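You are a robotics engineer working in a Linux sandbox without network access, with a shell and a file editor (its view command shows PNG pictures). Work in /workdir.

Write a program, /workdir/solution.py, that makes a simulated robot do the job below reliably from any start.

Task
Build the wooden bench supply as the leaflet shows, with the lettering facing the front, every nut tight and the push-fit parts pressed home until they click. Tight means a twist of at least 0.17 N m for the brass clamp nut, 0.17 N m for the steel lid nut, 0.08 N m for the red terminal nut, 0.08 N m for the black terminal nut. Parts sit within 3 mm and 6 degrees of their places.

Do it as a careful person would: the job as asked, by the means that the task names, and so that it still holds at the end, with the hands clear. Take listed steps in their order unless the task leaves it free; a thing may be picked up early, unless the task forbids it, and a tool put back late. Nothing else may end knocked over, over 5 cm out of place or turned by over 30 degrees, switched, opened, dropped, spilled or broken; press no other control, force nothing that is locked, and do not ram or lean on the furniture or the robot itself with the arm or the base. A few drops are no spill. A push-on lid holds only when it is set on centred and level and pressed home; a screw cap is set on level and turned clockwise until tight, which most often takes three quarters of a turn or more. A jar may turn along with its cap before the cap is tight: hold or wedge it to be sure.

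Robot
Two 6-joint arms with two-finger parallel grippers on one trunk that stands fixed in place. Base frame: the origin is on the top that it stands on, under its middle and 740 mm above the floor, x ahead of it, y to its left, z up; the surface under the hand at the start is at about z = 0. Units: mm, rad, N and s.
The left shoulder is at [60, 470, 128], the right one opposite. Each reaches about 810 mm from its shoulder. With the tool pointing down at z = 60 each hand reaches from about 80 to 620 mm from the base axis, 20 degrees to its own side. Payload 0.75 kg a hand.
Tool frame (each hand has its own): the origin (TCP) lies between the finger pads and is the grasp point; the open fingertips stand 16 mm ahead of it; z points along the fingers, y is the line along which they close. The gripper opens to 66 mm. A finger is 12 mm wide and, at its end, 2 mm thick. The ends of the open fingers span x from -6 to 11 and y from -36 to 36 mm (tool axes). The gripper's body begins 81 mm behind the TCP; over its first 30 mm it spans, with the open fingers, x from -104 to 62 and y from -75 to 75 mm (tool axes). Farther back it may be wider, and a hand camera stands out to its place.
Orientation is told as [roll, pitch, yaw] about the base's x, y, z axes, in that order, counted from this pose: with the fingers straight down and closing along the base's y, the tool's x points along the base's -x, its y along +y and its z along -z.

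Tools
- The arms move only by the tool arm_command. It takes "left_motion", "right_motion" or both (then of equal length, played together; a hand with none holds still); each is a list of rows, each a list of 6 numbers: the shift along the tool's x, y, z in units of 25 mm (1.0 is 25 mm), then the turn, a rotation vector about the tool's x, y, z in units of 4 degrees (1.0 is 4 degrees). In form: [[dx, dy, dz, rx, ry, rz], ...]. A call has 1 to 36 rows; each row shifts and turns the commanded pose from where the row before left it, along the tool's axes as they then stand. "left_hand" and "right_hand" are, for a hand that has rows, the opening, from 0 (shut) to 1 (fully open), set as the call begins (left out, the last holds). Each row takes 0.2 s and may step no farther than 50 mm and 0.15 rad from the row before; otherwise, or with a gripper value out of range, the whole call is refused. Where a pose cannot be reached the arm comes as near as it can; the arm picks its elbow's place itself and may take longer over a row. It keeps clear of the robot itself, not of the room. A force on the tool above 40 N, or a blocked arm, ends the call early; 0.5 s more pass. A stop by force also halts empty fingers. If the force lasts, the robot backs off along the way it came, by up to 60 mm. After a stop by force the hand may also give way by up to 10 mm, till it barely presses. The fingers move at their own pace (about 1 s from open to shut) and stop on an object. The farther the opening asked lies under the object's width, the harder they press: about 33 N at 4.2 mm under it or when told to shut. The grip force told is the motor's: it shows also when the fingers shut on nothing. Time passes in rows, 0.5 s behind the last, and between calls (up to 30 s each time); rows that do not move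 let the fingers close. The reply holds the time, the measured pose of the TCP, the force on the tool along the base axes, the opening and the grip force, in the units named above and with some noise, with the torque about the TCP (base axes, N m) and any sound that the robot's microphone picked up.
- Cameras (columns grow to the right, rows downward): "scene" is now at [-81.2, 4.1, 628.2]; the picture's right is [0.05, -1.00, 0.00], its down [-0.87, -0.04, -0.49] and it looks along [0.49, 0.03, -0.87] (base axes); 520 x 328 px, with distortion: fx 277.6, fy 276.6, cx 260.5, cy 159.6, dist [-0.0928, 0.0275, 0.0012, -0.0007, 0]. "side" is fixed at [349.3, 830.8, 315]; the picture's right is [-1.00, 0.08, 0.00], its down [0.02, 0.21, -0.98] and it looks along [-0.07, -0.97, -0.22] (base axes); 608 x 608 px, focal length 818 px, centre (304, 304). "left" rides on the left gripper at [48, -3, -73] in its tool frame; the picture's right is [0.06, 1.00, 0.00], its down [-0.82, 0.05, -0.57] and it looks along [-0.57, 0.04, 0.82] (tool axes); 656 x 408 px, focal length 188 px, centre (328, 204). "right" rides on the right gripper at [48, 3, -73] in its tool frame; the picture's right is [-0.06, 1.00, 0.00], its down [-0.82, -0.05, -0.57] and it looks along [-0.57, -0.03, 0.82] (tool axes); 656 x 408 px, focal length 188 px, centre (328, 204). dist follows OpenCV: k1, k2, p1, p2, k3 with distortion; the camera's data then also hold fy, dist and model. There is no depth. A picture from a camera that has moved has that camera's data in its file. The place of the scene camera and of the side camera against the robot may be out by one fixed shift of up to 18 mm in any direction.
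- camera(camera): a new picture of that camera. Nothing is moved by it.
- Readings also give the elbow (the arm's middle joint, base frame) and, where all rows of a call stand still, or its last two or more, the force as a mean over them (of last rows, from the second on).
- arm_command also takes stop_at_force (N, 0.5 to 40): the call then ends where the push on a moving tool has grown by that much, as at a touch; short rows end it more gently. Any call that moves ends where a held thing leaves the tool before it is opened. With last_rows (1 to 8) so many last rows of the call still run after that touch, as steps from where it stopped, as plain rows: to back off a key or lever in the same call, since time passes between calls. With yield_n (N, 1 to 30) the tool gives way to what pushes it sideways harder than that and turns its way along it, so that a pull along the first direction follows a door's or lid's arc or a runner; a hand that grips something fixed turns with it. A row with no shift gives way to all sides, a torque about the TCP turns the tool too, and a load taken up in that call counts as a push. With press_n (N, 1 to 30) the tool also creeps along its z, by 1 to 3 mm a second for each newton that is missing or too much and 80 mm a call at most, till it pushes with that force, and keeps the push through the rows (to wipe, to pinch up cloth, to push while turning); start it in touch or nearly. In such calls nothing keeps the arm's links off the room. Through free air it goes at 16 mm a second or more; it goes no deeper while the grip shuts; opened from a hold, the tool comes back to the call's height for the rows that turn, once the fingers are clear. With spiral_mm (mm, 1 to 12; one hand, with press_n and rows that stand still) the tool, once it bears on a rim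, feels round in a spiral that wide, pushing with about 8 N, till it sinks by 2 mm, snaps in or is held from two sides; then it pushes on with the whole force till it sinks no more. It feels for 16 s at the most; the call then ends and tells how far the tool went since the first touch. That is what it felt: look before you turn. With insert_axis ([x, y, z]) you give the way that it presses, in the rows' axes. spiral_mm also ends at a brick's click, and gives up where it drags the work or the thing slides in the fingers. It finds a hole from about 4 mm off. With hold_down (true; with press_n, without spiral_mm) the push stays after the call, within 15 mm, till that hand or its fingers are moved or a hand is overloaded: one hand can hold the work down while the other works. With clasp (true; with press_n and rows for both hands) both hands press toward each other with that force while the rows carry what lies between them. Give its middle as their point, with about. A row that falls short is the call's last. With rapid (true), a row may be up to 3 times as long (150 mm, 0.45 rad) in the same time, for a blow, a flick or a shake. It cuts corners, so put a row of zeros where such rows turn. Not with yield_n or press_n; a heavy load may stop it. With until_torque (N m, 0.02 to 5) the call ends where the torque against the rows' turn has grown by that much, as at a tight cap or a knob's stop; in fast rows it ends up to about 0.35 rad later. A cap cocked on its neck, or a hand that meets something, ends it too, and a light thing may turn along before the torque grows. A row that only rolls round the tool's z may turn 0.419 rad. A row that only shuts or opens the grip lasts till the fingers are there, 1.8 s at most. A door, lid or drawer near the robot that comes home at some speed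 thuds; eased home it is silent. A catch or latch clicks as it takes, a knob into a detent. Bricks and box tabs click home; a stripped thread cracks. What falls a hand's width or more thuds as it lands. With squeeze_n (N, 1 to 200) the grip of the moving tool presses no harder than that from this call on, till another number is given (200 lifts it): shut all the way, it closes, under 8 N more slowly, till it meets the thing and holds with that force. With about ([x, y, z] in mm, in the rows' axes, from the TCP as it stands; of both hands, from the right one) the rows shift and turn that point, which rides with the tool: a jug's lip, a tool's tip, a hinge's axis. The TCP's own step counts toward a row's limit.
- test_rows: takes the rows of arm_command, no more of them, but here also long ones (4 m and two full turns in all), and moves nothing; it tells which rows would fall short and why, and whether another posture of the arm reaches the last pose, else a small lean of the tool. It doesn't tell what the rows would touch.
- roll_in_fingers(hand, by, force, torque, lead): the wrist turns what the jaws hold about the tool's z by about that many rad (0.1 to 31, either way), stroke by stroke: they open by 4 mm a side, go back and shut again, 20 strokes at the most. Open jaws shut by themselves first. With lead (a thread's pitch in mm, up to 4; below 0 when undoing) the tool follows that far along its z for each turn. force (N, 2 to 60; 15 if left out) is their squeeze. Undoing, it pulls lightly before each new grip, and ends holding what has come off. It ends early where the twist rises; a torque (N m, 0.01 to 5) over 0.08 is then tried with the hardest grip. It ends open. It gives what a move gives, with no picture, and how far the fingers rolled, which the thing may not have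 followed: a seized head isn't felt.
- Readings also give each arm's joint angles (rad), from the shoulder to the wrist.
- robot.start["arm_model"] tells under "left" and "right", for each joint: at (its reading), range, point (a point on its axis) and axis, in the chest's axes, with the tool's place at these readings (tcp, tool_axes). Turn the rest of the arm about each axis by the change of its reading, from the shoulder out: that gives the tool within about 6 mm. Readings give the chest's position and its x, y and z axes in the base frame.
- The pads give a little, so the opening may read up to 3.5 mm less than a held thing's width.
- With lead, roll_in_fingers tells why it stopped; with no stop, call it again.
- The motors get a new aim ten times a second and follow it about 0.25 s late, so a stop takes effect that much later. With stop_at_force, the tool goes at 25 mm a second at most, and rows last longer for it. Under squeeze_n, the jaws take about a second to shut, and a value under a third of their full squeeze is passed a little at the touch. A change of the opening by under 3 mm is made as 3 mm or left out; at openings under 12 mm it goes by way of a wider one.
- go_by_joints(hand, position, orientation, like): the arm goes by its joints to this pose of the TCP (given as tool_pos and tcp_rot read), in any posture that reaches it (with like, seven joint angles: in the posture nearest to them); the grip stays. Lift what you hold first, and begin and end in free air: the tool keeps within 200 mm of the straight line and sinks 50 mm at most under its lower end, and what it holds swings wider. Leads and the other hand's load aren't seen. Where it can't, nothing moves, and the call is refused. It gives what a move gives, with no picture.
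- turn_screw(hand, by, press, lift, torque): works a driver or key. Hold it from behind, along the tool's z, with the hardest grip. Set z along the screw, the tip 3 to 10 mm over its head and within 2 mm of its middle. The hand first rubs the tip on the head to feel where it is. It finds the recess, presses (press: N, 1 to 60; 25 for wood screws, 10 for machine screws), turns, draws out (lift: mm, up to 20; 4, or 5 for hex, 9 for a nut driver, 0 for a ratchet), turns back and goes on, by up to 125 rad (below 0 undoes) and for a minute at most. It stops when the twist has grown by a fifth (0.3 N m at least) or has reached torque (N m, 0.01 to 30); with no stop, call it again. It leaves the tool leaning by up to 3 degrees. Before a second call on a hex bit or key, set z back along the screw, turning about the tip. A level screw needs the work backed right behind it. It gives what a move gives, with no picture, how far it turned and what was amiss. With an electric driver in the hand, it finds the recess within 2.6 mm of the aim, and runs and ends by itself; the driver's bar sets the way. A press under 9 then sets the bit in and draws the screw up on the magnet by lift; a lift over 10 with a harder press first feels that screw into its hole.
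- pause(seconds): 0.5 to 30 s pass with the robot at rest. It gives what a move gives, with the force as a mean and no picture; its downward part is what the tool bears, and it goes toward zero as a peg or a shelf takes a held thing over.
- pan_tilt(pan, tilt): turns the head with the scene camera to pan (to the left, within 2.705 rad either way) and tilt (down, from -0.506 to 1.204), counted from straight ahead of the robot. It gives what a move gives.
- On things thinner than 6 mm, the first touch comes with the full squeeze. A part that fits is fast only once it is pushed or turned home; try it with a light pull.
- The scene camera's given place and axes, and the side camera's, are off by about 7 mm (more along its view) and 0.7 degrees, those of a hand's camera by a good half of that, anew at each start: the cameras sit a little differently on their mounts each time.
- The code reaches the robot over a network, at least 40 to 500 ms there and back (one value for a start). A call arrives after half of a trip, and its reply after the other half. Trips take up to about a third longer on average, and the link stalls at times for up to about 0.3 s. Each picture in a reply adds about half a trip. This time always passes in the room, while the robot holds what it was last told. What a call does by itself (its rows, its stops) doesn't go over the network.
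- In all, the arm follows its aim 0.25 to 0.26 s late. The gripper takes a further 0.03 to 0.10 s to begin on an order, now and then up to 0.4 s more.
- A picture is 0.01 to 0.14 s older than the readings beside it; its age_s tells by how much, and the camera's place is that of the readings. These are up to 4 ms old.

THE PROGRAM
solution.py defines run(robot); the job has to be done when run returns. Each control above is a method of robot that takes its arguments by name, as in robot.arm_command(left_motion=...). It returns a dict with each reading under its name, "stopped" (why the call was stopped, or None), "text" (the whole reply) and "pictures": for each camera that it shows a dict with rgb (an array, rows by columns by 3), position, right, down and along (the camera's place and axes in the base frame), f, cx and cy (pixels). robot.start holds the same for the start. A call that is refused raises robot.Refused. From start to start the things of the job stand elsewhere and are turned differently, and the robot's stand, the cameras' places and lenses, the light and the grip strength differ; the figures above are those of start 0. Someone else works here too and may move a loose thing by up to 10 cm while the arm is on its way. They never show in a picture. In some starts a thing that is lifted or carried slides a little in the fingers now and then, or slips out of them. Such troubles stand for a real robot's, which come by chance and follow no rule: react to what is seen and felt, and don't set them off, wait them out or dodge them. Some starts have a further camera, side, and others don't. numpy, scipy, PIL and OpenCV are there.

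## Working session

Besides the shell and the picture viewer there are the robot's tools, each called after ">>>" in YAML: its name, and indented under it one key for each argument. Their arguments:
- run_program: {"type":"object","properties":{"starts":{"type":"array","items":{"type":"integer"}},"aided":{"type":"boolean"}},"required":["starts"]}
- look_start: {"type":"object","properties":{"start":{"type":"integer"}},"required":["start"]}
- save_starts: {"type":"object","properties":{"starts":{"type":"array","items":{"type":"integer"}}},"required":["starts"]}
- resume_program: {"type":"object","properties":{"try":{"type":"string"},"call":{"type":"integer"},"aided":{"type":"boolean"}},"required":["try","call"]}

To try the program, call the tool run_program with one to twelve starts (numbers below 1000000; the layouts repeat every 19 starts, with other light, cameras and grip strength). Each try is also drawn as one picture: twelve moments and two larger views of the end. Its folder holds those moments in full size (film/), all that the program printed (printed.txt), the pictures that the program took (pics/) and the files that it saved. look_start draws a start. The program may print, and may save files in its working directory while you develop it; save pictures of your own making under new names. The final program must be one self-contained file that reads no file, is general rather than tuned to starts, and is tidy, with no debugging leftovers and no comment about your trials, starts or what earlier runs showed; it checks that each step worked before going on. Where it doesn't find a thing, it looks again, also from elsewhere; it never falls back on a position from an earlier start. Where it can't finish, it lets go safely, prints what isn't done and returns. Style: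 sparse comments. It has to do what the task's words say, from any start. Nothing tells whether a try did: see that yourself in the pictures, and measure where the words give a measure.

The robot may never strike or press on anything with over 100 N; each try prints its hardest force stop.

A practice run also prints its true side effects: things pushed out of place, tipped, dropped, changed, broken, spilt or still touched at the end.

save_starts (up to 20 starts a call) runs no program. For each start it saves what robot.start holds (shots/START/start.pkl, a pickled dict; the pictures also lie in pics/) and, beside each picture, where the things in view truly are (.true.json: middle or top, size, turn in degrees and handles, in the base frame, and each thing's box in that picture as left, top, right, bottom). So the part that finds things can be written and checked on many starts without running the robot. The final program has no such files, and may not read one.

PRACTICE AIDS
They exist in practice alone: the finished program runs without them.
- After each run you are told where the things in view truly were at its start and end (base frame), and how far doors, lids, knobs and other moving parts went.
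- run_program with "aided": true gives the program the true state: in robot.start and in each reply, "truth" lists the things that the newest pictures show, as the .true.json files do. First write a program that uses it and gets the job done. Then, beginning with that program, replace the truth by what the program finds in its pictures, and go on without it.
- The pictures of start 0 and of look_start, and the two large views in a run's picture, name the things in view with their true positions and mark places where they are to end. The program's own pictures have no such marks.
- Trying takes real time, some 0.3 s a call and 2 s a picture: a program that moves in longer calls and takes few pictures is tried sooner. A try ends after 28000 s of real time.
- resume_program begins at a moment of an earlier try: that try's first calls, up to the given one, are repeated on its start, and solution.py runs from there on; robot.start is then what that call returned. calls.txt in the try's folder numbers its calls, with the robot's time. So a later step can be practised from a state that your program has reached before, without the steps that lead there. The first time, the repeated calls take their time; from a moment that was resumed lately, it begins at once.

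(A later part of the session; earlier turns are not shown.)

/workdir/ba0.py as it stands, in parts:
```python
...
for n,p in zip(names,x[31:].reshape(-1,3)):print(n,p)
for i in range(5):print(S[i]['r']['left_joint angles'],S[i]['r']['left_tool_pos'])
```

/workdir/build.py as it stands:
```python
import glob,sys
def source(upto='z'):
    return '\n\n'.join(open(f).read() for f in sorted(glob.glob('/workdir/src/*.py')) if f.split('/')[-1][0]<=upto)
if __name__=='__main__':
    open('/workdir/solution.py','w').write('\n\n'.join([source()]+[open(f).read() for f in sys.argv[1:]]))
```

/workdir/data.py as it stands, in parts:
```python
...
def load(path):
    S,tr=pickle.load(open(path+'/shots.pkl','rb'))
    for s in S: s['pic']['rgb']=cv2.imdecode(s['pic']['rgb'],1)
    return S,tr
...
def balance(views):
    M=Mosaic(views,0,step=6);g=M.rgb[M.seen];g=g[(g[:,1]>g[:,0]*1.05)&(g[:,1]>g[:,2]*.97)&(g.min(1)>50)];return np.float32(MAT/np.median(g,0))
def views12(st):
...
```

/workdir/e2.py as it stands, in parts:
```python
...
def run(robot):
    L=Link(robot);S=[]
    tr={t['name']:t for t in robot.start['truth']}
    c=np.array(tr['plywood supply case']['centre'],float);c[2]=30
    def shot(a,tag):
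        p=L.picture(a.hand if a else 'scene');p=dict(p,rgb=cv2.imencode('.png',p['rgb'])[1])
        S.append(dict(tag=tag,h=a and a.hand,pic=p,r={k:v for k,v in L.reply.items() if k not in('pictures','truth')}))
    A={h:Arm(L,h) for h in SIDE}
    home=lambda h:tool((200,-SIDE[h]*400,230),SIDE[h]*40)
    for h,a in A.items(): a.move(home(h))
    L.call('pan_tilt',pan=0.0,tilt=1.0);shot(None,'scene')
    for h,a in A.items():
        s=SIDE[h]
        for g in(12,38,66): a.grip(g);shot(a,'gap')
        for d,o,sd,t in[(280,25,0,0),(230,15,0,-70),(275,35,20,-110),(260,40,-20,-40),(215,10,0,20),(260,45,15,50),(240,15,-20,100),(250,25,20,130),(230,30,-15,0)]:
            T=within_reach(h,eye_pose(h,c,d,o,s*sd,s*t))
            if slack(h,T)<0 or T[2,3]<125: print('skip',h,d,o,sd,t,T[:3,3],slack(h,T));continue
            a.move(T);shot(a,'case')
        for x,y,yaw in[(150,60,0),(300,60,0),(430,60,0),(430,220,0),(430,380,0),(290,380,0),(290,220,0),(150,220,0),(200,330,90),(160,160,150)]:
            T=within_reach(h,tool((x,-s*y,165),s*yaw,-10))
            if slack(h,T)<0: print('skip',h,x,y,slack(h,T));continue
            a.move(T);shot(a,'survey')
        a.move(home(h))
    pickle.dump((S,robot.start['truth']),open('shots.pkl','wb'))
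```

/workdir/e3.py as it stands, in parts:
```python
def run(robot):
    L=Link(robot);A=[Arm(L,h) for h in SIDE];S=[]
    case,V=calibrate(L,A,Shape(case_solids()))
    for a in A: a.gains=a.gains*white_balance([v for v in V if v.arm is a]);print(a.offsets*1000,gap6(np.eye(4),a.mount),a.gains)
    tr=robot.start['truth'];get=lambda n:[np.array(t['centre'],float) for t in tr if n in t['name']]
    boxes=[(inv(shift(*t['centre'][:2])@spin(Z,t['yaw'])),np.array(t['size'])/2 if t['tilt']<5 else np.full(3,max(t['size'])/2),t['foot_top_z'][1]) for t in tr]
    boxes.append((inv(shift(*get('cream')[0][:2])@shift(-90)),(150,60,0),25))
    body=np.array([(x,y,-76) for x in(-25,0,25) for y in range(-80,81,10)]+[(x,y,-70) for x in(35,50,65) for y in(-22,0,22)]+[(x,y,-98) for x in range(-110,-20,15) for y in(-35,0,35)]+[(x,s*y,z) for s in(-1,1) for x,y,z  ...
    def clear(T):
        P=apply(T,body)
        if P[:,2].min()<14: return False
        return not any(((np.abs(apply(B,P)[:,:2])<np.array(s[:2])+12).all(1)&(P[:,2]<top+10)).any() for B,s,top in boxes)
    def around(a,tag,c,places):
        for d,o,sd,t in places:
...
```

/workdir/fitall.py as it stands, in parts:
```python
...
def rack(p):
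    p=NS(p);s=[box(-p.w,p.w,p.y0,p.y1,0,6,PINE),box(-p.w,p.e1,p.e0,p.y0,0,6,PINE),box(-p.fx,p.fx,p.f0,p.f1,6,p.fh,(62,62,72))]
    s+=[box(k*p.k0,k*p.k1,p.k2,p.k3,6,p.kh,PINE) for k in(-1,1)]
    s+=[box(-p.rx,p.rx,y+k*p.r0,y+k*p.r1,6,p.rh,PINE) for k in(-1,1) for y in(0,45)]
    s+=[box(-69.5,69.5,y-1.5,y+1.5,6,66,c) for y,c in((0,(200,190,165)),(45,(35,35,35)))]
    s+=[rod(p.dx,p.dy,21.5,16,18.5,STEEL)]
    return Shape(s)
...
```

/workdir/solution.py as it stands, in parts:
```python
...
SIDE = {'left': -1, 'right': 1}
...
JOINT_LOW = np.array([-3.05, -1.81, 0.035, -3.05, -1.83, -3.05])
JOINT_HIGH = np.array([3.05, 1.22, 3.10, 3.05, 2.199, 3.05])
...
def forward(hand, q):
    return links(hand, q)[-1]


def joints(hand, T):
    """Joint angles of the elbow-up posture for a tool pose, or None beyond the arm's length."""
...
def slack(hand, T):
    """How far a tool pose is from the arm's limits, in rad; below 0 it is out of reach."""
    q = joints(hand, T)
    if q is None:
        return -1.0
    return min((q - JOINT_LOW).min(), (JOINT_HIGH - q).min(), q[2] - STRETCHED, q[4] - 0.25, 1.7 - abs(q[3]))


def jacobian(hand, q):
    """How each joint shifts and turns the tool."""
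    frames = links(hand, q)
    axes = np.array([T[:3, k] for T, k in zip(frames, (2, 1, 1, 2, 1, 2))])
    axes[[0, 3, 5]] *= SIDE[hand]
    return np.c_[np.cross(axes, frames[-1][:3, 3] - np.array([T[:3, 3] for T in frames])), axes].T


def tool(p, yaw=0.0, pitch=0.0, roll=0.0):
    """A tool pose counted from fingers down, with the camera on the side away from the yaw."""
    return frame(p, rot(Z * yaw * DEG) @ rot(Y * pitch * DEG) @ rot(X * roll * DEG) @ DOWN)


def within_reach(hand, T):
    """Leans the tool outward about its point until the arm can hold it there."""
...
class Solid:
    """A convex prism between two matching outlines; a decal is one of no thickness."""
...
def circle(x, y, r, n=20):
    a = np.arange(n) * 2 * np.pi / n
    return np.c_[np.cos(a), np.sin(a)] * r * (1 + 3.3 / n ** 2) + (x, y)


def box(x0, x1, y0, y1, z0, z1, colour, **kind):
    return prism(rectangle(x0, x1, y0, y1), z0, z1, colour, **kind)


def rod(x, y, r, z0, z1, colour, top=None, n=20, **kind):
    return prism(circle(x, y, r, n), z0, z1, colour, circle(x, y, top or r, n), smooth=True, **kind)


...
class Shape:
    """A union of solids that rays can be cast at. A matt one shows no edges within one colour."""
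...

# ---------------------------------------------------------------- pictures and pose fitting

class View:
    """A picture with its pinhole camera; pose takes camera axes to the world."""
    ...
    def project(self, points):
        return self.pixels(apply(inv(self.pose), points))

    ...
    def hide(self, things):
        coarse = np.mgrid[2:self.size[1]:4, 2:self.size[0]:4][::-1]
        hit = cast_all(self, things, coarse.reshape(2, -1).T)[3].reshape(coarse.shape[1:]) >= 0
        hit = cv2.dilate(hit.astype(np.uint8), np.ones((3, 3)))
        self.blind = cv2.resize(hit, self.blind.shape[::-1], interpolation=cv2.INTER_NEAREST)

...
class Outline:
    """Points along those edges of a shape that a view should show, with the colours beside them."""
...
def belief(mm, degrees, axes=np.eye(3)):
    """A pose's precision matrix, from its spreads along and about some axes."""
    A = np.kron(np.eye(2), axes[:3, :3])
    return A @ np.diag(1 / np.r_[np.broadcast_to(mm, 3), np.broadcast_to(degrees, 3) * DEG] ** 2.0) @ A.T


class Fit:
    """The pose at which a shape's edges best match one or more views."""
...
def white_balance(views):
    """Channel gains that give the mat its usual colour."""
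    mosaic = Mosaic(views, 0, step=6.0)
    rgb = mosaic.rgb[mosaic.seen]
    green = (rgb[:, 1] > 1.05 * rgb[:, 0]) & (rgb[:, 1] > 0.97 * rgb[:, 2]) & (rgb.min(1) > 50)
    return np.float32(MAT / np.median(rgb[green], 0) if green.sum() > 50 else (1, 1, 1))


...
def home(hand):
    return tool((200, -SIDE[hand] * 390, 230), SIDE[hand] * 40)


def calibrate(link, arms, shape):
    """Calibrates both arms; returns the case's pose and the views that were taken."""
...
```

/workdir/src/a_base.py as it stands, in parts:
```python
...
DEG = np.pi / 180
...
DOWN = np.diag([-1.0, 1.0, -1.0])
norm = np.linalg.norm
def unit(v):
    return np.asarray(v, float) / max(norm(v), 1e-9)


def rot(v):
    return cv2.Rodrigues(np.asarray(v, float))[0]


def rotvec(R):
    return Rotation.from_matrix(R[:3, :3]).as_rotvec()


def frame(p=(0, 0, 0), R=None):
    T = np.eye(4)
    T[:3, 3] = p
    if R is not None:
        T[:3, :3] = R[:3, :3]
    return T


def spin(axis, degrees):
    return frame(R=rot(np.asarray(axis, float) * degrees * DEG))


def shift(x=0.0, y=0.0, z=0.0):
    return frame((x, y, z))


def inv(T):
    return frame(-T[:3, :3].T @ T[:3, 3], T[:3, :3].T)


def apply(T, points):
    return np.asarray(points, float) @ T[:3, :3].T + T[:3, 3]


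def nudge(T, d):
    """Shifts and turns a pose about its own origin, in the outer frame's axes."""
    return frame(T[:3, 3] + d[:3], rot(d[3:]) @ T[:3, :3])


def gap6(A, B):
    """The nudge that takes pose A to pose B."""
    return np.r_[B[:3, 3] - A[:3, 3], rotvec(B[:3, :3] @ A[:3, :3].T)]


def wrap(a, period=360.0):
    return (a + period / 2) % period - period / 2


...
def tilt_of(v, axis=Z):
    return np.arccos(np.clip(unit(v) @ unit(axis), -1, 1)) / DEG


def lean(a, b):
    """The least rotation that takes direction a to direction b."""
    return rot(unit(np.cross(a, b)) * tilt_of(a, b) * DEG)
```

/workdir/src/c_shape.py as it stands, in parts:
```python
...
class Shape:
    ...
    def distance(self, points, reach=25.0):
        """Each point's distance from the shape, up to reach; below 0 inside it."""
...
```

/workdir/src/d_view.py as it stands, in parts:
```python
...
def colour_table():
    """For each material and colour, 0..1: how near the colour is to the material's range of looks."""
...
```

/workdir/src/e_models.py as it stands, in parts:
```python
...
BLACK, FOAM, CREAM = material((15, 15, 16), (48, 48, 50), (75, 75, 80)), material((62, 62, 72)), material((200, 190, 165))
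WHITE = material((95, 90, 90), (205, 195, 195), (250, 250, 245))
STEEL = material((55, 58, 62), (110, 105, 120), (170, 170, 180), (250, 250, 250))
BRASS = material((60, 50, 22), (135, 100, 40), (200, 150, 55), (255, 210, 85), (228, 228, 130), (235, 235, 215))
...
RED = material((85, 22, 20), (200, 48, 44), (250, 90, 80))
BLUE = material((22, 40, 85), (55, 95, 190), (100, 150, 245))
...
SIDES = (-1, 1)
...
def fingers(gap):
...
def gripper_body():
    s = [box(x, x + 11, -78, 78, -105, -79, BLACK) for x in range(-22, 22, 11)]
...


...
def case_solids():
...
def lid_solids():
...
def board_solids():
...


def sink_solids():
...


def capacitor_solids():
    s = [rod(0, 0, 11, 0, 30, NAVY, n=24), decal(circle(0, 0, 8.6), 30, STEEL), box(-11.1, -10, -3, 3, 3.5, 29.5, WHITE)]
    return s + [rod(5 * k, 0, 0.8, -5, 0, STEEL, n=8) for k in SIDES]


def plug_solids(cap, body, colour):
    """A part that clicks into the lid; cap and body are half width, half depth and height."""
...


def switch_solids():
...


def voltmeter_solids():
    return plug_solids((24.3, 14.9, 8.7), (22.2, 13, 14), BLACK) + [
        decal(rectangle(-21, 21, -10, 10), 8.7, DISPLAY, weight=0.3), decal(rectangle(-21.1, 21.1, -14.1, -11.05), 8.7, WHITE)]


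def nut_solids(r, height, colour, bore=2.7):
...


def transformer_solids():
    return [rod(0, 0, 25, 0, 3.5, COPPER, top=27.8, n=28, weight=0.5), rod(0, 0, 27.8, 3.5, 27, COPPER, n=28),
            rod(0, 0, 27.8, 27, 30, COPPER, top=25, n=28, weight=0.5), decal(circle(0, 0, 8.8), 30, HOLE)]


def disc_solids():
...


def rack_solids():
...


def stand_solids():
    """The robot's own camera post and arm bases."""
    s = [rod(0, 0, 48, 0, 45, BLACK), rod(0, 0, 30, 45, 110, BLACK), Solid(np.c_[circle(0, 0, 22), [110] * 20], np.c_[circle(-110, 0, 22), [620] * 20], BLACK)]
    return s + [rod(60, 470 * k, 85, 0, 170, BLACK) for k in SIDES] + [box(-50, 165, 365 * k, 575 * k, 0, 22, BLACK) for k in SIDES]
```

View /workdir/v/a.png

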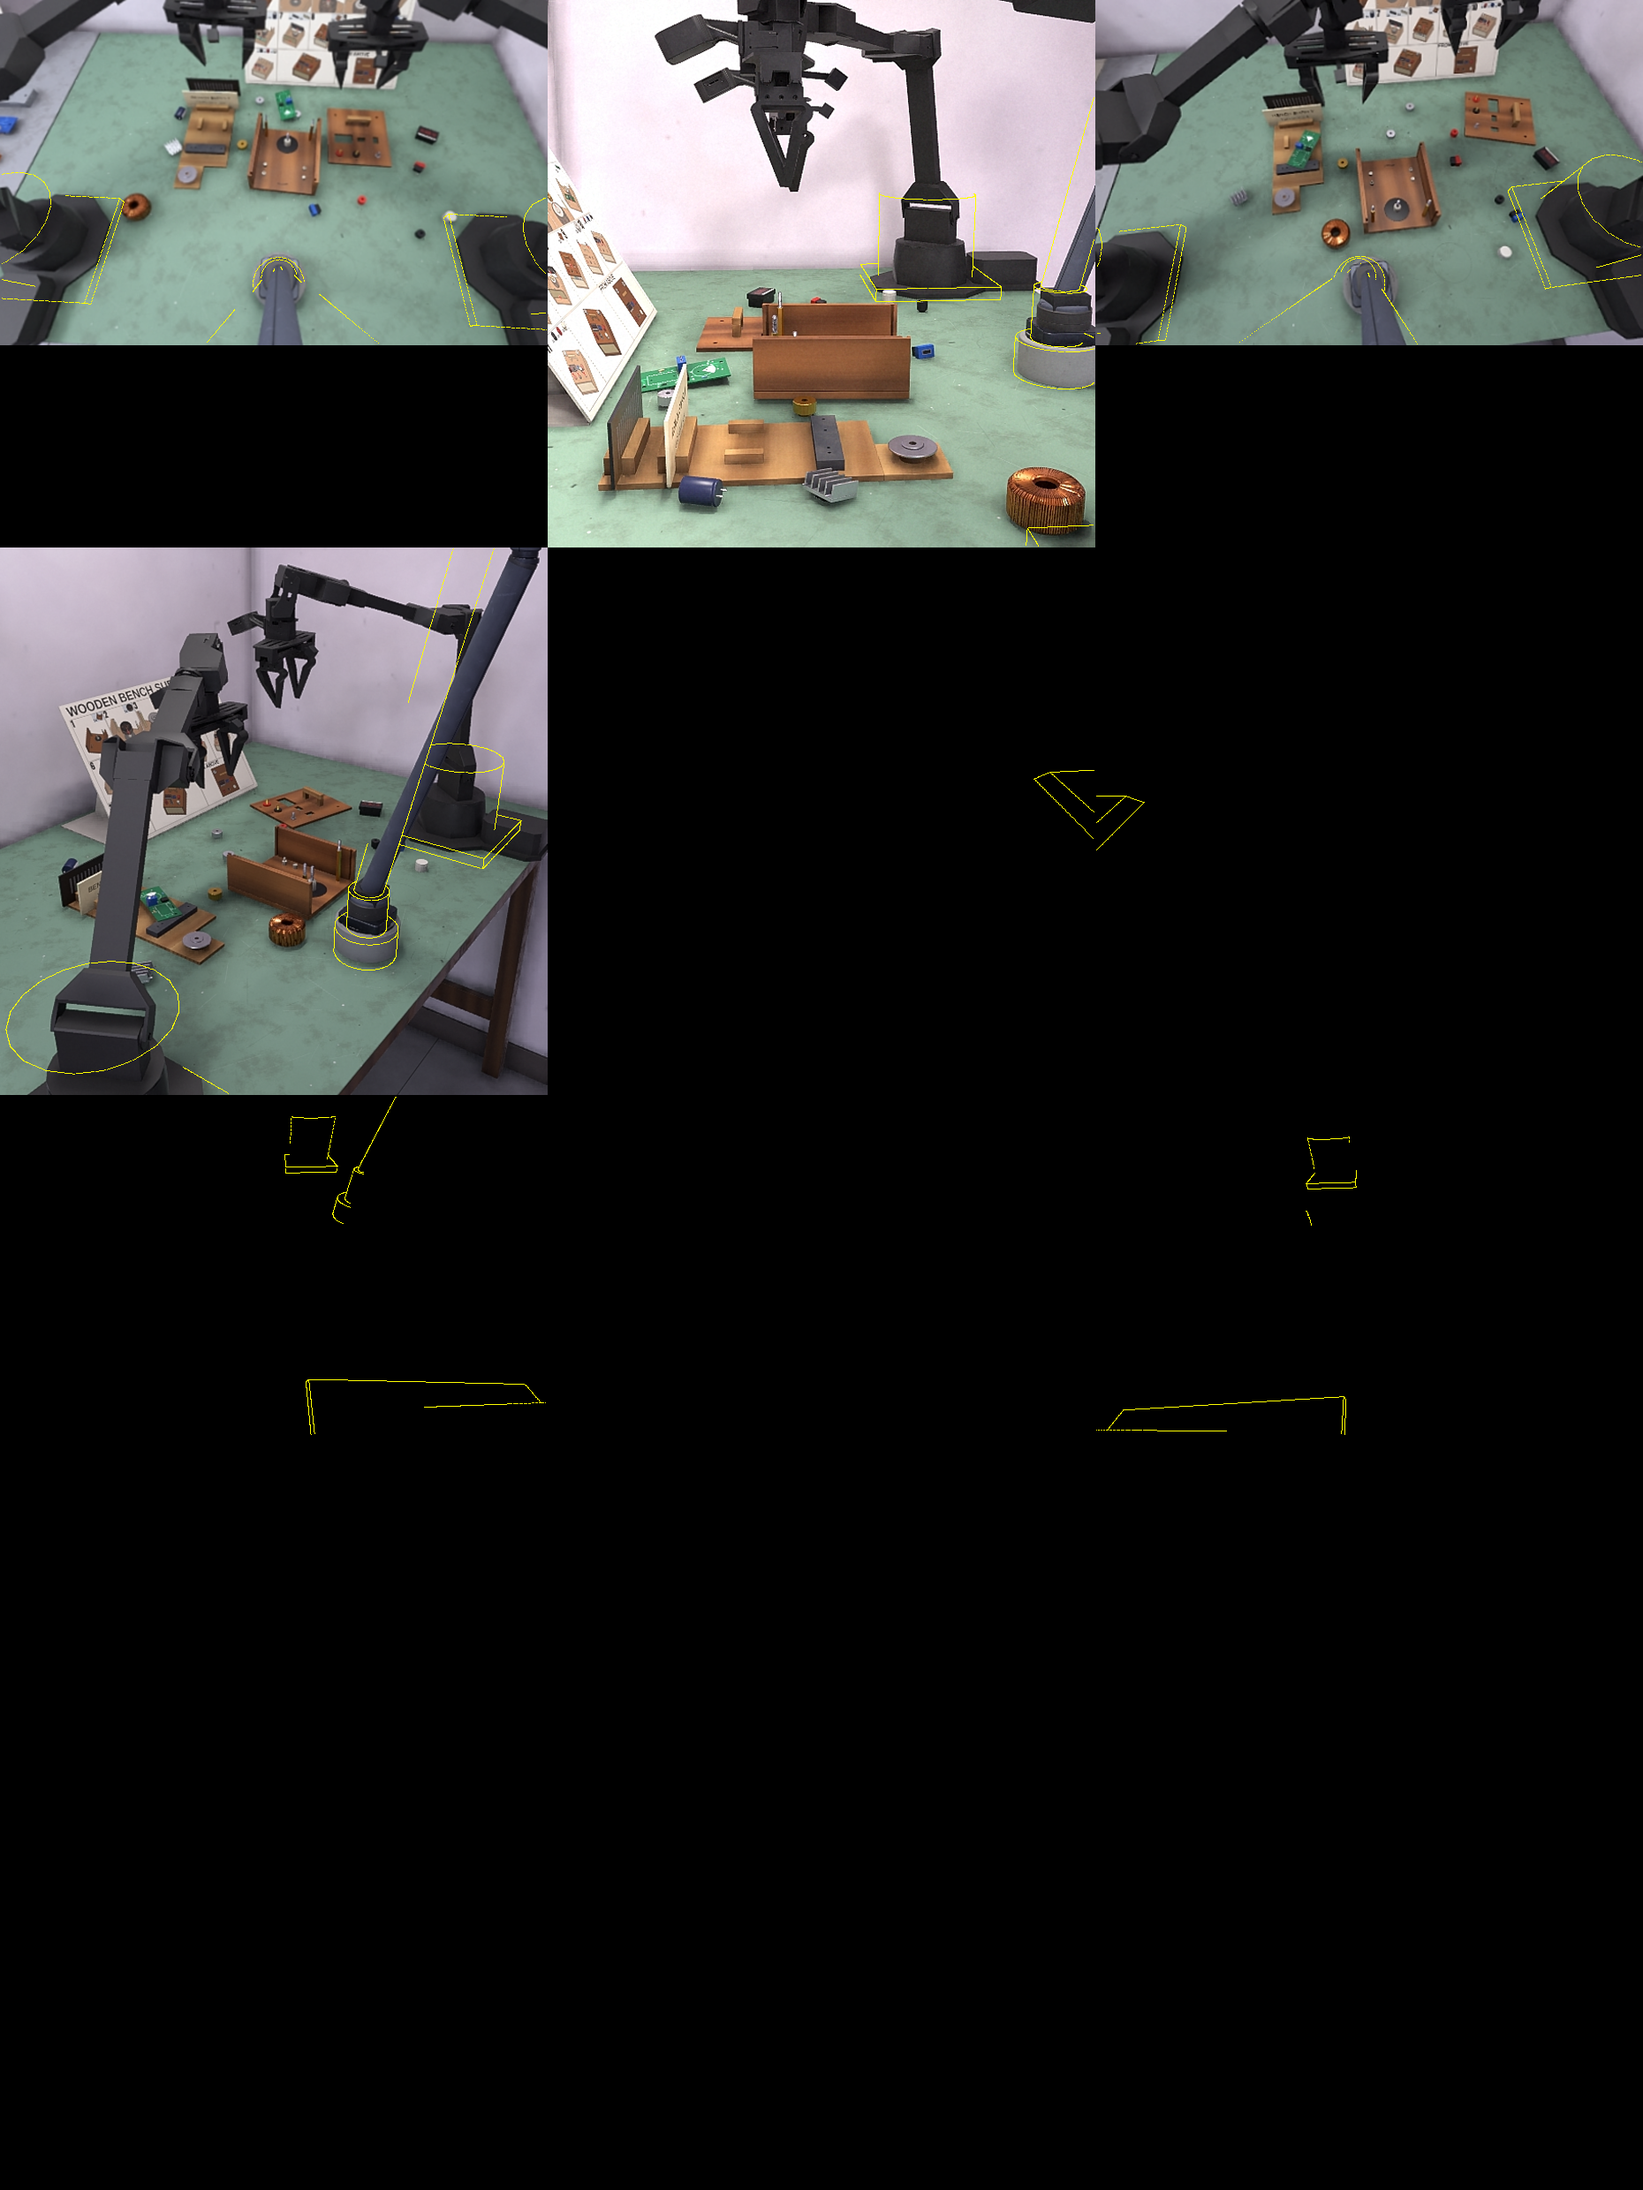

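```bash
cd /workdir && sed -i 's/np.float32(MAT\/np.median/np.float32(LOOKS[MAT][1]\/np.median/' data.py && python3 - <<'E'
p='src/e_models.py';s=open(p).read()
a=s.index('def stand_solids')
s=s[:a]+'''def stand_solids():
    """The robot's own camera post and arm bases."""
    mast = Solid(np.c_[circle(0, 0, 24), [110] * 20], np.c_[circle(-170, 0, 24), [620] * 20], BLACK)
    return [mast, rod(0, 0, 50, 0, 45, BLACK), rod(0, 0, 36, 45, 110, BLACK),
            *(rod(60, 470 * k, r, 0, z, BLACK) for k in SIDES for r, z in ((108, 14), (75, 170)))]
'''
open(p,'w').write(s)
p='src/a_base.py';s=open(p).read()
s=s.replace('''def wrap(a''','''def raised(T, mm):
    return shift(z=mm) @ T


def wrap(a''')
open(p,'w').write(s)
E
cat > src/g_arm.py <<'E'
# ---------------------------------------------------------------- driving an arm

FRICTION = np.array([5.0, 12.0, 4.0, 2.0, 1.5, 6.0]) / 1000


class Trouble(Exception):
    """A step did not work out."""


class Link:
    """The robot and its newest readings."""

    def __init__(self, robot):
        self.robot, self.reply, self.clicks = robot, robot.start, 0

    def call(self, control, **arguments):
        try:
            self.reply = getattr(self.robot, control)(**arguments)
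        except self.robot.Refused as error:
            raise Trouble(f'{control} was refused: {error}')
        self.clicks += 'click' in self.reply['text']
        return self.reply

    def picture(self, camera):
        return self.robot.camera(camera=camera)['pictures'][camera]


class Arm:
    """One arm. Its poses are true ones: the readings plus the calibrated joint offsets."""

    def __init__(self, link, hand):
        self.link, self.hand = link, hand
        self.offsets, self.mount, self.gains = np.zeros(6), np.eye(4), np.ones(3)
        self.camera = inv(self.read_pose()) @ View(link.reply['pictures'][hand]).pose
        self.aim, self.held, self.width = self.reading(), None, 0.0

    def get(self, name):
        return np.array(self.link.reply[f'{self.hand}_{name}'])

    def read_pose(self):
        return frame(self.get('tool_pos'), Rotation.from_euler('xyz', self.get('tcp_rot')).as_matrix() @ DOWN)

    def reading(self):
        q = joints(self.hand, self.read_pose())
        return np.delete(self.get('joint angles'), 2) if q is None else q

    @property
    def q(self):
        return self.reading() + self.offsets

    @property
    def pose(self):
        return forward(self.hand, self.q)

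    @property
    def gap(self):
        return self.width if self.held else float(self.get('finger_gap'))

    def solve(self, T):
        if slack(self.hand, T) < -0.2:
            raise Trouble(f'the {self.hand} arm cannot reach {T[:3, 3].round()}')
        return joints(self.hand, T)

    def play(self, aims, **options):
        """Sends the motors through some joint aims, one row each; tells whether nothing stopped them."""
        for k in range(0, len(aims), 36):
            chain = [self.aim, *np.clip(aims[k:k + 36], JOINT_LOW + 0.01, JOINT_HIGH - 0.01)]
            poses = [forward(self.hand, q) for q in chain]
            steps = [inv(A) @ B for A, B in zip(poses, poses[1:])]
            rows = [[*(D[:3, 3] / 25), *(rotvec(D) / (4 * DEG))] for D in steps]
            reply = self.link.call('arm_command', **{f'{self.hand}_motion': np.array(rows).tolist()}, **options)
            self.aim = chain[-1]
            if reply['stopped']:
                self.aim = self.reading()
                return False
        return True

    def follow(self, path, free=True, **options):
        """Takes the joints along a path, with each aim ahead by the joint's friction."""
        last, lead, aims = self.q, self.aim - self.reading(), []
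        way = np.zeros(6)
        for q in path:
            moves = np.abs(q - last) > 0.0005
            way, last = np.where(moves, np.sign(q - last), way), np.where(moves, q, last)
            aims.append(last - self.offsets + np.where(way == 0, lead, way * FRICTION))
        done = self.play(aims + aims[-1:], **options)
        if done and free:
            lead = self.aim - self.reading()
            self.aim -= np.where(way == 0, lead - np.clip(lead, -FRICTION, FRICTION), 0.8 * (lead - way * FRICTION))
        return done

    def joint_path(self, poses, pace):
        """Joint angles from here through some poses, in steps of at most pace mm at the tool."""
        path = [self.q]
        for goal in map(self.solve, poses):
            count, excess = 1, 1.0
            while excess >= 1:
                count = int(np.ceil(count * excess))
                leg = np.linspace(path[-1], goal, count + 1)
                frames = [forward(self.hand, q) for q in leg]
                steps = np.array([gap6(A, B) for A, B in zip(frames, frames[1:])])
                excess = max(norm(steps[:, :3], axis=1).max() / pace, norm(steps[:, 3:], axis=1).max() / 0.11,
                             np.abs(leg[1] - leg[0]).max() / 0.14) + 1e-6
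            path += list(leg[1:])
        return path[1:]

    def move(self, *poses, pace=32.0, **options):
        return self.follow(self.joint_path(poses, pace), **options)

    def line(self, T, pace=8.0, **options):
        start = self.pose
        way = gap6(start, T)
        count = int(max(norm(way[:3]) / pace, norm(way[3:]) / 0.1)) + 1
        return self.follow([self.solve(nudge(start, way * (k + 1) / count)) for k in range(count)], **options)

    def settle(self, T, point=(0, 0, 12), within=0.4, tries=6):
        """Corrects the pose until a point of the tool is where T puts it; the wrist makes the fine steps."""
        spot = shift(*point)
        for k in range(tries + 1):
            error = gap6(self.pose @ spot, T @ spot)
            local = error[:3] @ T[:3, :3]
            near = abs(local[2]) < 2.5 * within and norm(error[3:]) < 1.0 * DEG
            if k == tries or near and norm(local[:2]) < within * (1 + 0.1 * k):
                return norm(local[:2])
            goal = self.solve(T)
            if near and norm(local[:2]) < 2:
                J = jacobian(self.hand, self.q)[:, 3:5]
                J = T[:3, :2].T @ (J[:3] + np.cross(J[3:].T, T[:3, :3] @ point).T)
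                goal = self.q + np.r_[0, 0, 0, np.linalg.solve(J, local[:2]), 0]
            self.follow([goal])

    def grip(self, gap, **options):
        self.play([self.aim], **{f'{self.hand}_hand': float(np.clip(gap / 66, 0, 1))}, **options)
        return float(self.get('finger_gap'))

    def look(self):
        view = View(self.link.picture(self.hand), self.gains)
        view.arm, view.gap = self, round(self.gap * 2) / 2
        view.reading = joints(self.hand, view.pose @ inv(self.camera))
        return self.locate(view)

    def locate(self, view):
        """Places a view by the present calibration and marks the fingers in it."""
        view.tool = forward(self.hand, view.reading + self.offsets)
        view.pose = view.tool @ self.mount @ self.camera
        view.hide([(fingers(view.gap), view.tool)])
        return view
E
cat > src/i_kit.py <<'E'
# ---------------------------------------------------------------- the parts and their places

ROUND = [rot(Z * a * DEG) @ Y for a in range(0, 180, 15)]
ANY_TURN = range(0, 360, 15)


class Thing:
    """A shape with a pose that rides on a parent: another thing, an arm, or none for the table."""

    def __init__(self, name, solids):
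        self.name, self.shape = name, Shape(solids)
        self.parent, self.local = None, None

    @property
    def pose(self):
        return self.local if self.parent is None else self.parent.pose @ self.local

    @pose.setter
    def pose(self, T):
        self.local = T if self.parent is None else inv(self.parent.pose) @ T

    def attach(self, parent, local=None):
        self.local = (self.pose if parent is None else inv(parent.pose) @ self.pose) if local is None else local
        self.parent = parent


class Part(Thing):
    """A part with its seat on a host.

    way: how it is fixed; entry: how far above the seat it first meets the host; turns: the turns that fit.
    A pinch is (point, closing axes, width); the low ones leave the top free for the other hand.
    """

    def __init__(self, name, solids, host, seat, way, entry, pinches, turns=(0,), low=(), torque=0.0):
        super().__init__(name, solids)
        self.host, self.seat, self.way, self.entry = host, shift(*seat), way, entry
        self.pinches, self.turns, self.low, self.torque = pinches, turns, low, torque
        self.done = False


def round_part(name, solids, host, seat, way, entry, height, **more):
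    width = 2 * max(norm(s.low[:, :2], axis=1).mean() for s in solids) - 0.2
    return Part(name, solids, host, seat, way, entry, [((0, 0, height), ROUND, width)], ANY_TURN, **more)


def kit():
    """The case and its parts, in the leaflet's order."""
    case = Thing('case', case_solids())
    board = Part('board', board_solids(), case, (0, -36, 20.6), 'set', 6, [((0, -11, 8), [X], 9.6), ((0, -11, 10), [Y], 15.4)])
    lid = Part('lid', lid_solids(), case, (0, 0, 74), 'set', 21, [((x, 34.5, 22), [Y], 11.5) for x in (0, -10, 10)])
    edge = [((x, 0, 50), [Y], 3) for x in (0, -20, 20)]
    parts = [
        round_part('transformer', transformer_solids(), case, (0, 42, 10.6), 'set', 45, 20),
        round_part('disc', disc_solids(), case, (0, 42, 40.6), 'set', 15, 3),
        round_part('brass nut', nut_solids(12, 16, BRASS), case, (0, 42, 44.6), 'screw', 11, 10.5, torque=0.17),
        board,
        Part('heat sink', sink_solids(), board, (24, 0, 0), 'push', 5, [((0, 2, 23), [X], 32)], low=[((0, 1, 7), [X], 32)]),
        Part('capacitor', capacitor_solids(), board, (-22, 0, 0), 'push', 5, [((0, 0, 23), ROUND, 22)], low=[((0, 0, 7), ROUND, 22)]),
        Part('back panel', [box(-69.5, 69.5, -1.5, 1.5, 0, 60, BLACK)], case, (0, 79, 10), 'set', 60, edge, (0, 180)),
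        Part('front panel', [box(-69.5, 69.5, -1.5, 1.5, 0, 60, CREAM)], case, (0, -79, 10), 'set', 60, edge),
        lid,
        *(round_part('lid nut', nut_solids(11, 15, STEEL), lid, (54 * k, 62, 0), 'screw', 17, 10.5, torque=0.17) for k in SIDES),
        Part('voltmeter', voltmeter_solids(), lid, (-35.65, -12, 0), 'push', 14, [((0, 0, 6), [Y], 29.8), ((0, 0, 6), [X], 48.6)]),
        Part('outlet', plug_solids((11.8, 8, 8), (9.9, 6, 12), BLUE), lid, (8, -12, 0), 'push', 12,
             [((0, 0, 6), [Y], 16), ((0, 0, 6), [X], 23.6)], (0, 180), low=[((0, 0, -7), [X], 19.8)]),
        Part('switch', switch_solids(), lid, (43.85, -12, 0), 'push', 12, [((0, 0, 6), [X], 16), ((0, 0, 6), [Y], 22)],
             low=[((0, 0, -7), [Y], 19)]),
        round_part('red nut', nut_solids(7.5, 13, RED), lid, (-48, -58, 3.8), 'screw', 10, 9, torque=0.08),
        round_part('black nut', nut_solids(7.5, 13, BLACK), lid, (-8, -58, 3.8), 'screw', 10, 9, torque=0.08),
        round_part('knob', [rod(0, 0, 11, 0, 17, WHITE)], lid, (44, -58, 2), 'push', 12, 11)]
    return case, parts
E
cat > src/j_world.py <<'E'
# ---------------------------------------------------------------- clearance and paths

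@functools.lru_cache(None)
def hand_points(gap):
    """Points on the gripper, and the berth that each one needs."""
    points = np.r_[fingers(gap).skin(3.0), gripper_body().skin(9.0)]
    return points, 0.4 + 0.04 * (16.5 - points[:, 2])


class World:
    """What is known of the things on the table."""

    def __init__(self):
        self.case, self.parts = kit()
        self.rack, self.stand = Thing('rack', rack_solids()), Thing('stand', stand_solids())
        self.stand.pose = np.eye(4)
        self.things = [self.case, *self.parts, self.rack, self.stand]

    def placed(self, *without):
        """(shape, pose) of every thing whose place is known and that no hand holds."""
        return [(t.shape, t.pose) for t in self.things
                if t.local is not None and t not in without and not isinstance(t.parent, Arm)]

    @staticmethod
    def rooms(points, berth, obstacles):
        """The spare room between some points and the table and each obstacle."""
        middle = (points.min(0) + points.max(0)) / 2
        reach = norm(points - middle, axis=1).max() + 15
        return np.array([(points[:, 2] - berth).min()] + [
            (shape.distance(apply(inv(T), points), 15.0) - berth).min()
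            for shape, T in obstacles if norm(apply(T, shape.middle) - middle) < reach + shape.radius])

    def hand_rooms(self, T, gap, obstacles, held=None):
        points, berth = hand_points(round(gap))
        if held:
            skin = apply(held.local, held.shape.skin(5.0))
            points, berth = np.r_[points, skin], np.r_[berth, np.full(len(skin), 2.0)]
        return self.rooms(apply(T, points), berth, obstacles)

    def route(self, arm, goal):
        """Poses that lead an arm to the goal clear of everything."""
        obstacles, start = self.placed(), arm.pose

        def room(T):
            return self.hand_rooms(T, arm.gap, obstacles, arm.held).min()

        ends = [(T[:3, 3], room(T)) for T in (start, goal)]
        for rise in (None, 0, 40, 80, 130):
            level = max(start[2, 3], goal[2, 3]) + (rise or 0)
            via = [] if rise is None else [within_reach(arm.hand, raised(T, level - T[2, 3]))
                                           for T in (start, goal) if level > T[2, 3] + 1]
            if all(slack(arm.hand, T) > -0.1 for T in via):
                poses = (forward(arm.hand, q) for q in arm.joint_path(via + [goal], 16.0))
                if all(room(T) > min(8, *(r - 1 + 0.05 * norm(T[:3, 3] - p) for p, r in ends)) for T in poses):
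                    break
        return via + [goal]
E
cat > src/k_plan.py <<'E'
# ---------------------------------------------------------------- choosing grips

LEANS = (0, 7, -7, 14, -14, 21, -21, 28, -28, 35, -35, 42, -42)
SPARE = 13


class Grip:
    """A way to hold a part: the tool's pose in the part's frame, the width held, and a cost."""

    def __init__(self, point, axis, approach, width, cost, pad):
        R = np.c_[np.cross(axis, approach), axis, approach]
        self.pose, self.width, self.cost = frame(point - R @ (pad, 0, 12), R), width, cost
        self.opening = min(width + SPARE, 66)


def grips(part, pinches, down=-Z, leans=LEANS):
    """Grips that come from the direction down, in the part's frame, leaning about their closing axis."""
    pad = 0.0 if part.way == 'screw' else 2.0
    found = []
    for rank, (point, axes, width) in enumerate(pinches):
        for axis in (sign * a for a in axes for sign in SIDES if abs(a @ down) < 0.35):
            straight = unit(down - (down @ axis) * axis)
            found += [Grip(np.array(point, float), axis, rot(axis * a * DEG) @ straight, width,
                           0.7 * rank + 0.1 * abs(a) + 3 * abs(axis @ down), pad) for a in leans]
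    return found


def seat_grips(part):
    return grips(part, part.pinches, leans=(0,) if part.way == 'screw' else LEANS[:-2])


def reach_cost(hand, T, rise=25):
    """What it costs an arm to work at a pose and above it; infinite out of reach."""
    least = min(slack(hand, T), slack(hand, raised(T, rise)))
    return np.inf if least < 0 else 10 * max(0.15 - least, 0) + 0.2 * abs(joints(hand, T)[5])


def cheapest(options, more):
    """The option of least cost among (cost, ...), where more(option) adds a slow part to the cost."""
    best, least = None, np.inf
    for option in sorted(options, key=lambda o: o[0]):
        if option[0] >= least:
            break
        cost = option[0] + more(*option[1:])
        if cost < least:
            best, least = option[1:], cost
    return least, best


class Planner:
    def __init__(self, world, arms):
        self.world, self.arms = world, arms

    def crowding(self, part, P, grip, opening):
        """The cost of coming down on a part at pose P with a grip; infinite if the hand would hit something."""
        obstacles, cost = self.world.placed(part) + [(part.shape, P)], 0.0
        for rise in (0, 12, 30, 60):
            rooms = self.world.hand_rooms(raised(P @ grip.pose, rise), opening, obstacles)
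            if rooms.min() < 0:
                return np.inf
            cost = max(cost, 0.06 * (np.maximum(5 - rooms, 0) ** 2).sum())
        return cost

    def pick_cost(self, part, grip, P=None):
        return self.crowding(part, part.pose if P is None else P, grip, grip.opening)

    def seat_options(self, arm, part, grip):
        seats = [part.host.pose @ part.seat @ spin(Z, turn) for turn in part.turns]
        return [(reach_cost(arm.hand, S @ grip.pose, part.entry + 12), turn) for S, turn in zip(seats, part.turns)]

    def seating(self, arm, part, grip):
        """The cost of seating a part held with a grip, and the best turn."""
        def crowding(turn):
            S = part.host.pose @ part.seat @ spin(Z, turn)
            return self.crowding(part, raised(S, 3 if part.name == 'disc' else 0), grip, grip.width + 9)
        return cheapest(self.seat_options(arm, part, grip), crowding)

    def direct(self, part, P=None, arms=None):
        """The best (arm, grip) that takes a part from where it stands straight to its seat."""
        P = part.pose if P is None else P
        if tilt_of(P[:3, 2]) > 30:
            return np.inf, None
        options = [(grip.cost + reach_cost(arm.hand, P @ grip.pose), arm, grip) for arm in arms or self.arms for grip in seat_grips(part)]

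        def more(arm, grip):
            cost = self.seating(arm, part, grip)[0]
            return cost + self.pick_cost(part, grip, P) if cost < np.inf else cost
        return cheapest(options, more)
E
cat > src/m_job.py <<'E'
# ---------------------------------------------------------------- handling parts

class Job:
    def __init__(self, robot):
        self.link, self.world = Link(robot), World()
        self.arms = [Arm(self.link, hand) for hand in SIDE]
        self.planner = Planner(self.world, self.arms)

    def go(self, arm, goal):
        if not arm.move(*self.world.route(arm, goal)):
            raise Trouble(f'the {arm.hand} arm was stopped on its way')

    def park(self, arm):
        if norm(gap6(arm.pose, home(arm.hand))[:3]) > 30:
            self.go(arm, home(arm.hand))

    def use(self, arm):
        self.park(self.arms[1 - self.arms.index(arm)])

    def look_around(self, arm, T, rise, count=1):
        """Views from beside a working pose, and a last one from straight above it."""
        views, obstacles = [], self.world.placed()
        flat = lean(T[:3, 2], -Z) @ T[:3, :3]
        for more, aside in itertools.product((15, 45, 80), ((-50, 40), (-50, -40), (-65, 0), (0, 55), (0, -55), (45, 0))):
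            eye = frame(T[:3, 3] + flat[:, :2] @ aside + Z * (rise + more), T)
            if len(views) < count and slack(arm.hand, eye) > 0 and self.world.hand_rooms(eye, arm.gap, obstacles, arm.held).min() > 5:
                self.go(arm, eye)
                views.append(arm.look())
        self.go(arm, within_reach(arm.hand, raised(T, rise)))
        return views + [arm.look()]

    def fit(self, thing, views, prior, spans=(8, 4, 2), guess=None):
        others = self.world.placed(thing) + [(a.held.shape, a.held.pose) for a in self.arms if a.held not in (None, thing)]
        guess = thing.pose if guess is None else guess
        near = [(s, T) for s, T in others if norm(apply(T, s.middle) - guess[:3, 3]) < s.radius + thing.shape.radius + 80]
        return Fit(thing.shape, views, guess, prior, near, spans, thing.pose)

    def measure(self, thing, views, mm=4, degrees=(2, 2, 5)):
        guesses = [shift(*d) @ thing.pose for d in (0 * Z, 5 * X, -5 * X, 5 * Y, -5 * Y, 5 * Z, -5 * Z)]
        fit = max((self.fit(thing, views, belief(mm, degrees), guess=g) for g in guesses), key=lambda f: f.score)
        thing.pose = fit.pose
        return fit

    def height_over(self, part, T):
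        """How far above a working pose the fingertips clear the part."""
        return apply(part.pose, part.shape.corners)[:, 2].max() - apply(T, (0, 0, 16.5))[2]

    def pick(self, arm, part, grip):
        T = part.pose @ grip.pose
        arm.line(raised(T, self.height_over(part, T) + 8))
        arm.grip(grip.opening)
        arm.settle(raised(T, self.height_over(part, T) + 3), within=1.0)
        arm.line(T, 4.0)
        arm.settle(T, within=0.5, tries=3)
        gap = arm.grip(0)
        arm.held, arm.width = part, grip.width
        part.attach(arm)
        centred = part.local @ grip.pose @ (0, 0, 12, 1)
        part.local = shift(y=-centred[1]) @ frame(centred[:3]) @ frame(R=lean(part.local[:3, :3] @ grip.pose[:3, 1], Y)) @ frame(-centred[:3]) @ part.local
        arm.line(raised(arm.pose, 25), 5.0)
        return gap

    def check_hold(self, arm, view):
        part = arm.held
        part.local = local = part.local.copy()
        fit = Fit(part.shape, [view], view.tool @ local, belief((1.5, 0.3, 0.7), (1, 3, 1), view.tool), spans=(6, 3, 2))
        part.local = inv(view.tool) @ fit.pose
        return fit
E
cat > xdev.py <<'E'
np.set_printoptions(precision=1,suppress=True,linewidth=200)
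import pickle,os,re,time
NAMES={'transformer':'ring transformer','disc':'steel clamp disc','brass nut':'brass clamp nut','board':'green regulator board','heat sink':'finned heat sink','capacitor':'blue smoothing capacitor','back panel':'black back panel','front panel':'cream front panel','lid':'plywood supply lid','lid nut':'steel lid nut','voltmeter':'black panel voltmeter','outlet':'blue charging outlet','switch':'red rocker switch','knob':'white voltage knob','case':'plywood supply case'}
def pack(v,tag):
    return dict(tag=tag,h=v.arm.hand,png=cv2.imencode('.png',np.clip(v.rgb/v.arm.gains,0,255).round().astype(np.uint8))[1],gains=v.arm.gains,pose=v.pose,tool=v.tool,gap=v.gap,f=v.f,centre=v.centre)
def g6(A,B): return gap6(A,B)*[1,1,1,1/DEG,1/DEG,1/DEG]
class Spy:
    def __init__(s,robot,n=0): s.r,s.n,s.start,s.Refused,s.truth,s.log=robot,n,robot.start,robot.Refused,robot.start.get('truth',[]),open('log.txt','w')
    def __getattr__(s,k):
        def f(**a):
            s.n+=1;r=getattr(s.r,k)(**a)
            if r.get('truth'): s.truth=r['truth']
            if k!='camera': s.log.write(f"#{s.n} {k} { {x:(len(y) if x.endswith('motion') else y) for x,y in a.items()} }\n{r['text']}\n");s.log.flush()
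            return r
        return f
def extra(r): return ' | '.join(l for l in r['text'].split('\n') if not re.match(r'(time_s|left_|right_|chest|head pan)',l))
def note(*a):
    with open('notes.txt','a') as f: print(*a,file=f)
SHOTS=[0]
def shot(name,views,items,size=330):
    ims=[]
    for view in views:
        uvs=[view.project(apply(T,Outline(view,s,T,(),1.5).points)) for s,T in items]
        u=uvs[0] if len(uvs[0]) else np.array([[0,0],view.size]);c=(u.min(0)+u.max(0))/2;r=max((u.max(0)-u.min(0)).max()/2+14,30);k=size/2/r
        im=cv2.warpAffine(np.clip(view.rgb[...,::-1],0,255).astype(np.uint8),np.array([[-k,0,size/2+c[0]*k],[0,-k,size/2+c[1]*k]]),(size,size),flags=cv2.INTER_CUBIC)
        for j,uv in enumerate(uvs):
            for p in np.rint((c-uv)*k+size/2).astype(int):
                if 0<=p.min() and p.max()<size: im[p[1],p[0]]=[(0,255,255),(255,0,255),(255,255,0)][j%3]
        for col,w in(((0,0,0),3),((255,255,255),1)): cv2.putText(im,name,(3,14),0,.45,col,w)
        ims.append(im)
    SHOTS[0]+=1;os.makedirs('o',exist_ok=True);cv2.imwrite(f'o/{SHOTS[0]:03d}_{name.split()[0]}.png',np.hstack(ims))
def save(job,tag):
    ids={id(t):k for k,t in enumerate(job.world.things+job.arms)}
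    pickle.dump(dict(n=job.link.robot.n,arms=[{k:v for k,v in vars(a).items() if k not in('link','held')} for a in job.arms],held=[ids.get(id(a.held)) for a in job.arms],
        things=[(t.local,ids.get(id(t.parent)),getattr(t,'done',0)) for t in job.world.things]),open(f'ck_{tag}.pkl','wb'));print('ck',tag,job.link.robot.n)
def restore(robot,path):
    d=pickle.load(open(path,'rb'));spy=Spy(robot,d['n']);spy.start=dict(robot.start,pictures={h:spy.camera(camera=h)['pictures'][h] for h in SIDE})
    if 'left_tool_pos' not in spy.start: spy.start=dict(spy.pause(seconds=.5),pictures=spy.start['pictures'])
    job=Job(spy);allt=job.world.things+job.arms
    for a,v,h in zip(job.arms,d['arms'],d['held']): vars(a).update(v);a.held=None if h is None else allt[h]
    for t,(l,p,done) in zip(job.world.things,d['things']): t.local,t.parent,t.done=l,None if p is None else allt[p],done
    return job
def tpose(t): return shift(*t['centre'][:2])@spin(Z,t['yaw'])
def from_truth(job,tr):
    W=job.world;tr=list(tr)
    for p in W.parts:
        t=next((t for t in tr if t['name']==NAMES.get(p.name)),None)
        if t is None: continue
        tr.remove(t);T=tpose(t)@shift(z=t['foot_top_z'][0])
        p.pose=T@{'board':shift(z=1.6),'lid':shift(z=7),'voltmeter':shift(z=14),'heat sink':shift(z=9)@spin(X,103)@shift(z=-12.5),'capacitor':shift(0,12.5,11)@spin(X,90),
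          'switch':shift(z=7.7)@spin(Y,-82),'outlet':shift(0,-2,7.8)@spin(X,79)}.get(p.name,np.eye(4))
        if p.name=='front panel': W.rack.pose=tpose(t)
def true_in_case(job,name):
    r=job.link.robot;r.camera(camera='scene');c=[t for t in r.truth if t['name']==NAMES['case']][0]
    return [(apply(inv(tpose(c)),t['centre']).round(1).tolist(),'yaw',round(wrap(t['yaw']-c['yaw'])),'tilt',t['tilt'],t['foot_top_z']) for t in r.truth if t['name']==NAMES[name]],c['centre'][:2],c['yaw']
def begin(robot):
    if os.path.exists('/workdir/resume.txt'): return restore(robot,open('/workdir/resume.txt').read().strip())
    job=Job(Spy(robot));W=job.world
    W.case.pose,V=calibrate(job.link,job.arms,W.case.shape)
    for a in job.arms: a.gains=a.gains*white_balance([v for v in V if v.arm is a])
    from_truth(job,robot.start['truth']);save(job,'cal');return job
def part(job,name,k=0): return [p for p in job.world.parts if p.name==name][k]
E
cat > e4.py <<'E'
def fetch(job,p):
    cost,(arm,grip)=job.planner.direct(p);job.use(arm);arm.grip(66);P0=p.pose
    T=p.pose@grip.pose;V=job.look_around(arm,T,job.height_over(p,T)+20);F=job.measure(p,V,degrees=(2,2,.1 if len(p.turns)>2 else 5))
    shot(p.name+' pick %.2f'%F.score,V,[(p.shape,p.pose)])
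    print(p.name,arm.hand,'cost %.1f score %.2f'%(cost,F.score),'moved',g6(P0,p.pose))
    gap=job.pick(arm,p,grip);L=p.local;v=arm.look();F=job.check_hold(arm,v);shot(p.name+' held %.2f'%F.score,[v],[(p.shape,v.tool@p.local)])
    print('  gap',gap,'held %.2f'%F.score,g6(L,p.local),'vs plan',g6(inv(grip.pose),p.local))
    return arm,grip
def present(job,arm,p,grip):
    W=job.world;_,(turn,)=job.planner.seating(arm,p,grip)
    goal=lambda:p.host.pose@p.seat@spin(Z,turn)@inv(p.local)
    V=job.look_around(arm,goal(),p.entry+15);H=p.host.pose
    for v in V: v.hide([(fingers(v.gap),v.tool),(p.shape,v.tool@p.local)])
    F=job.fit(p.host,V,belief(4,(1,1,3)));p.host.pose=F.pose;shot(p.name+' host %.2f'%F.score,V,[(p.host.shape,p.host.pose)])
    v=arm.look();L=p.local;G=job.check_hold(arm,v)
    print('  host %.2f'%F.score,g6(H,F.pose),'held %.2f'%G.score,g6(L,p.local))
    T=goal();arm.line(raised(T,p.entry+3),4.0);e0=g6(arm.pose,raised(T,p.entry+3));n=job.link.robot.n;e=arm.settle(raised(T,p.entry+3),p.local[:3,3]);print('  settle',e0,'->%.2f'%e,job.link.robot.n-n)
    shot(p.name+' over',[arm.look()],[(p.shape,p.pose),(p.host.shape,p.host.pose)])
    return T
def release(job,arm,p):
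    arm.grip(arm.width+9);arm.held=None;p.attach(p.host,p.seat);arm.line(raised(arm.pose,30),6.0)
def run(robot):
    job=begin(robot)
    for n in('transformer','disc'):
        p=part(job,n);arm,grip=fetch(job,p);T=present(job,arm,p,grip)
        for z in np.linspace(p.entry-3,2.5 if n=='disc' else 0,3):
            ok=arm.line(raised(T,z),3.0,free=False);print('  down',z,g6(raised(T,z),arm.pose)[:3],arm.get('ft_force'),extra(job.link.reply))
        release(job,arm,p);print('  true',true_in_case(job,n));save(job,n)
    p=part(job,'brass nut');arm,grip=fetch(job,p);T=present(job,arm,p,grip);save(job,'nut')
    arm.play([arm.aim]*6,press_n=4);print('  press',g6(T,arm.pose)[:3],arm.get('ft_force'),extra(job.link.reply))
    for k in range(4):
        r=job.link.call('roll_in_fingers',hand=arm.hand,by=12,force=15,torque=.22,lead=1.5);print('  roll',g6(T,arm.pose),r['time_s'],extra(r),true_in_case(job,'brass nut'))
E
python3 build.py xdev.py e4.py && python3 -c "
import solution as s,time
t=time.time();W=s.World();s.colour_table();print(time.time()-t,len(s.hand_points(30)[0]))"
```

```text
0.1733686923980713 1486
```

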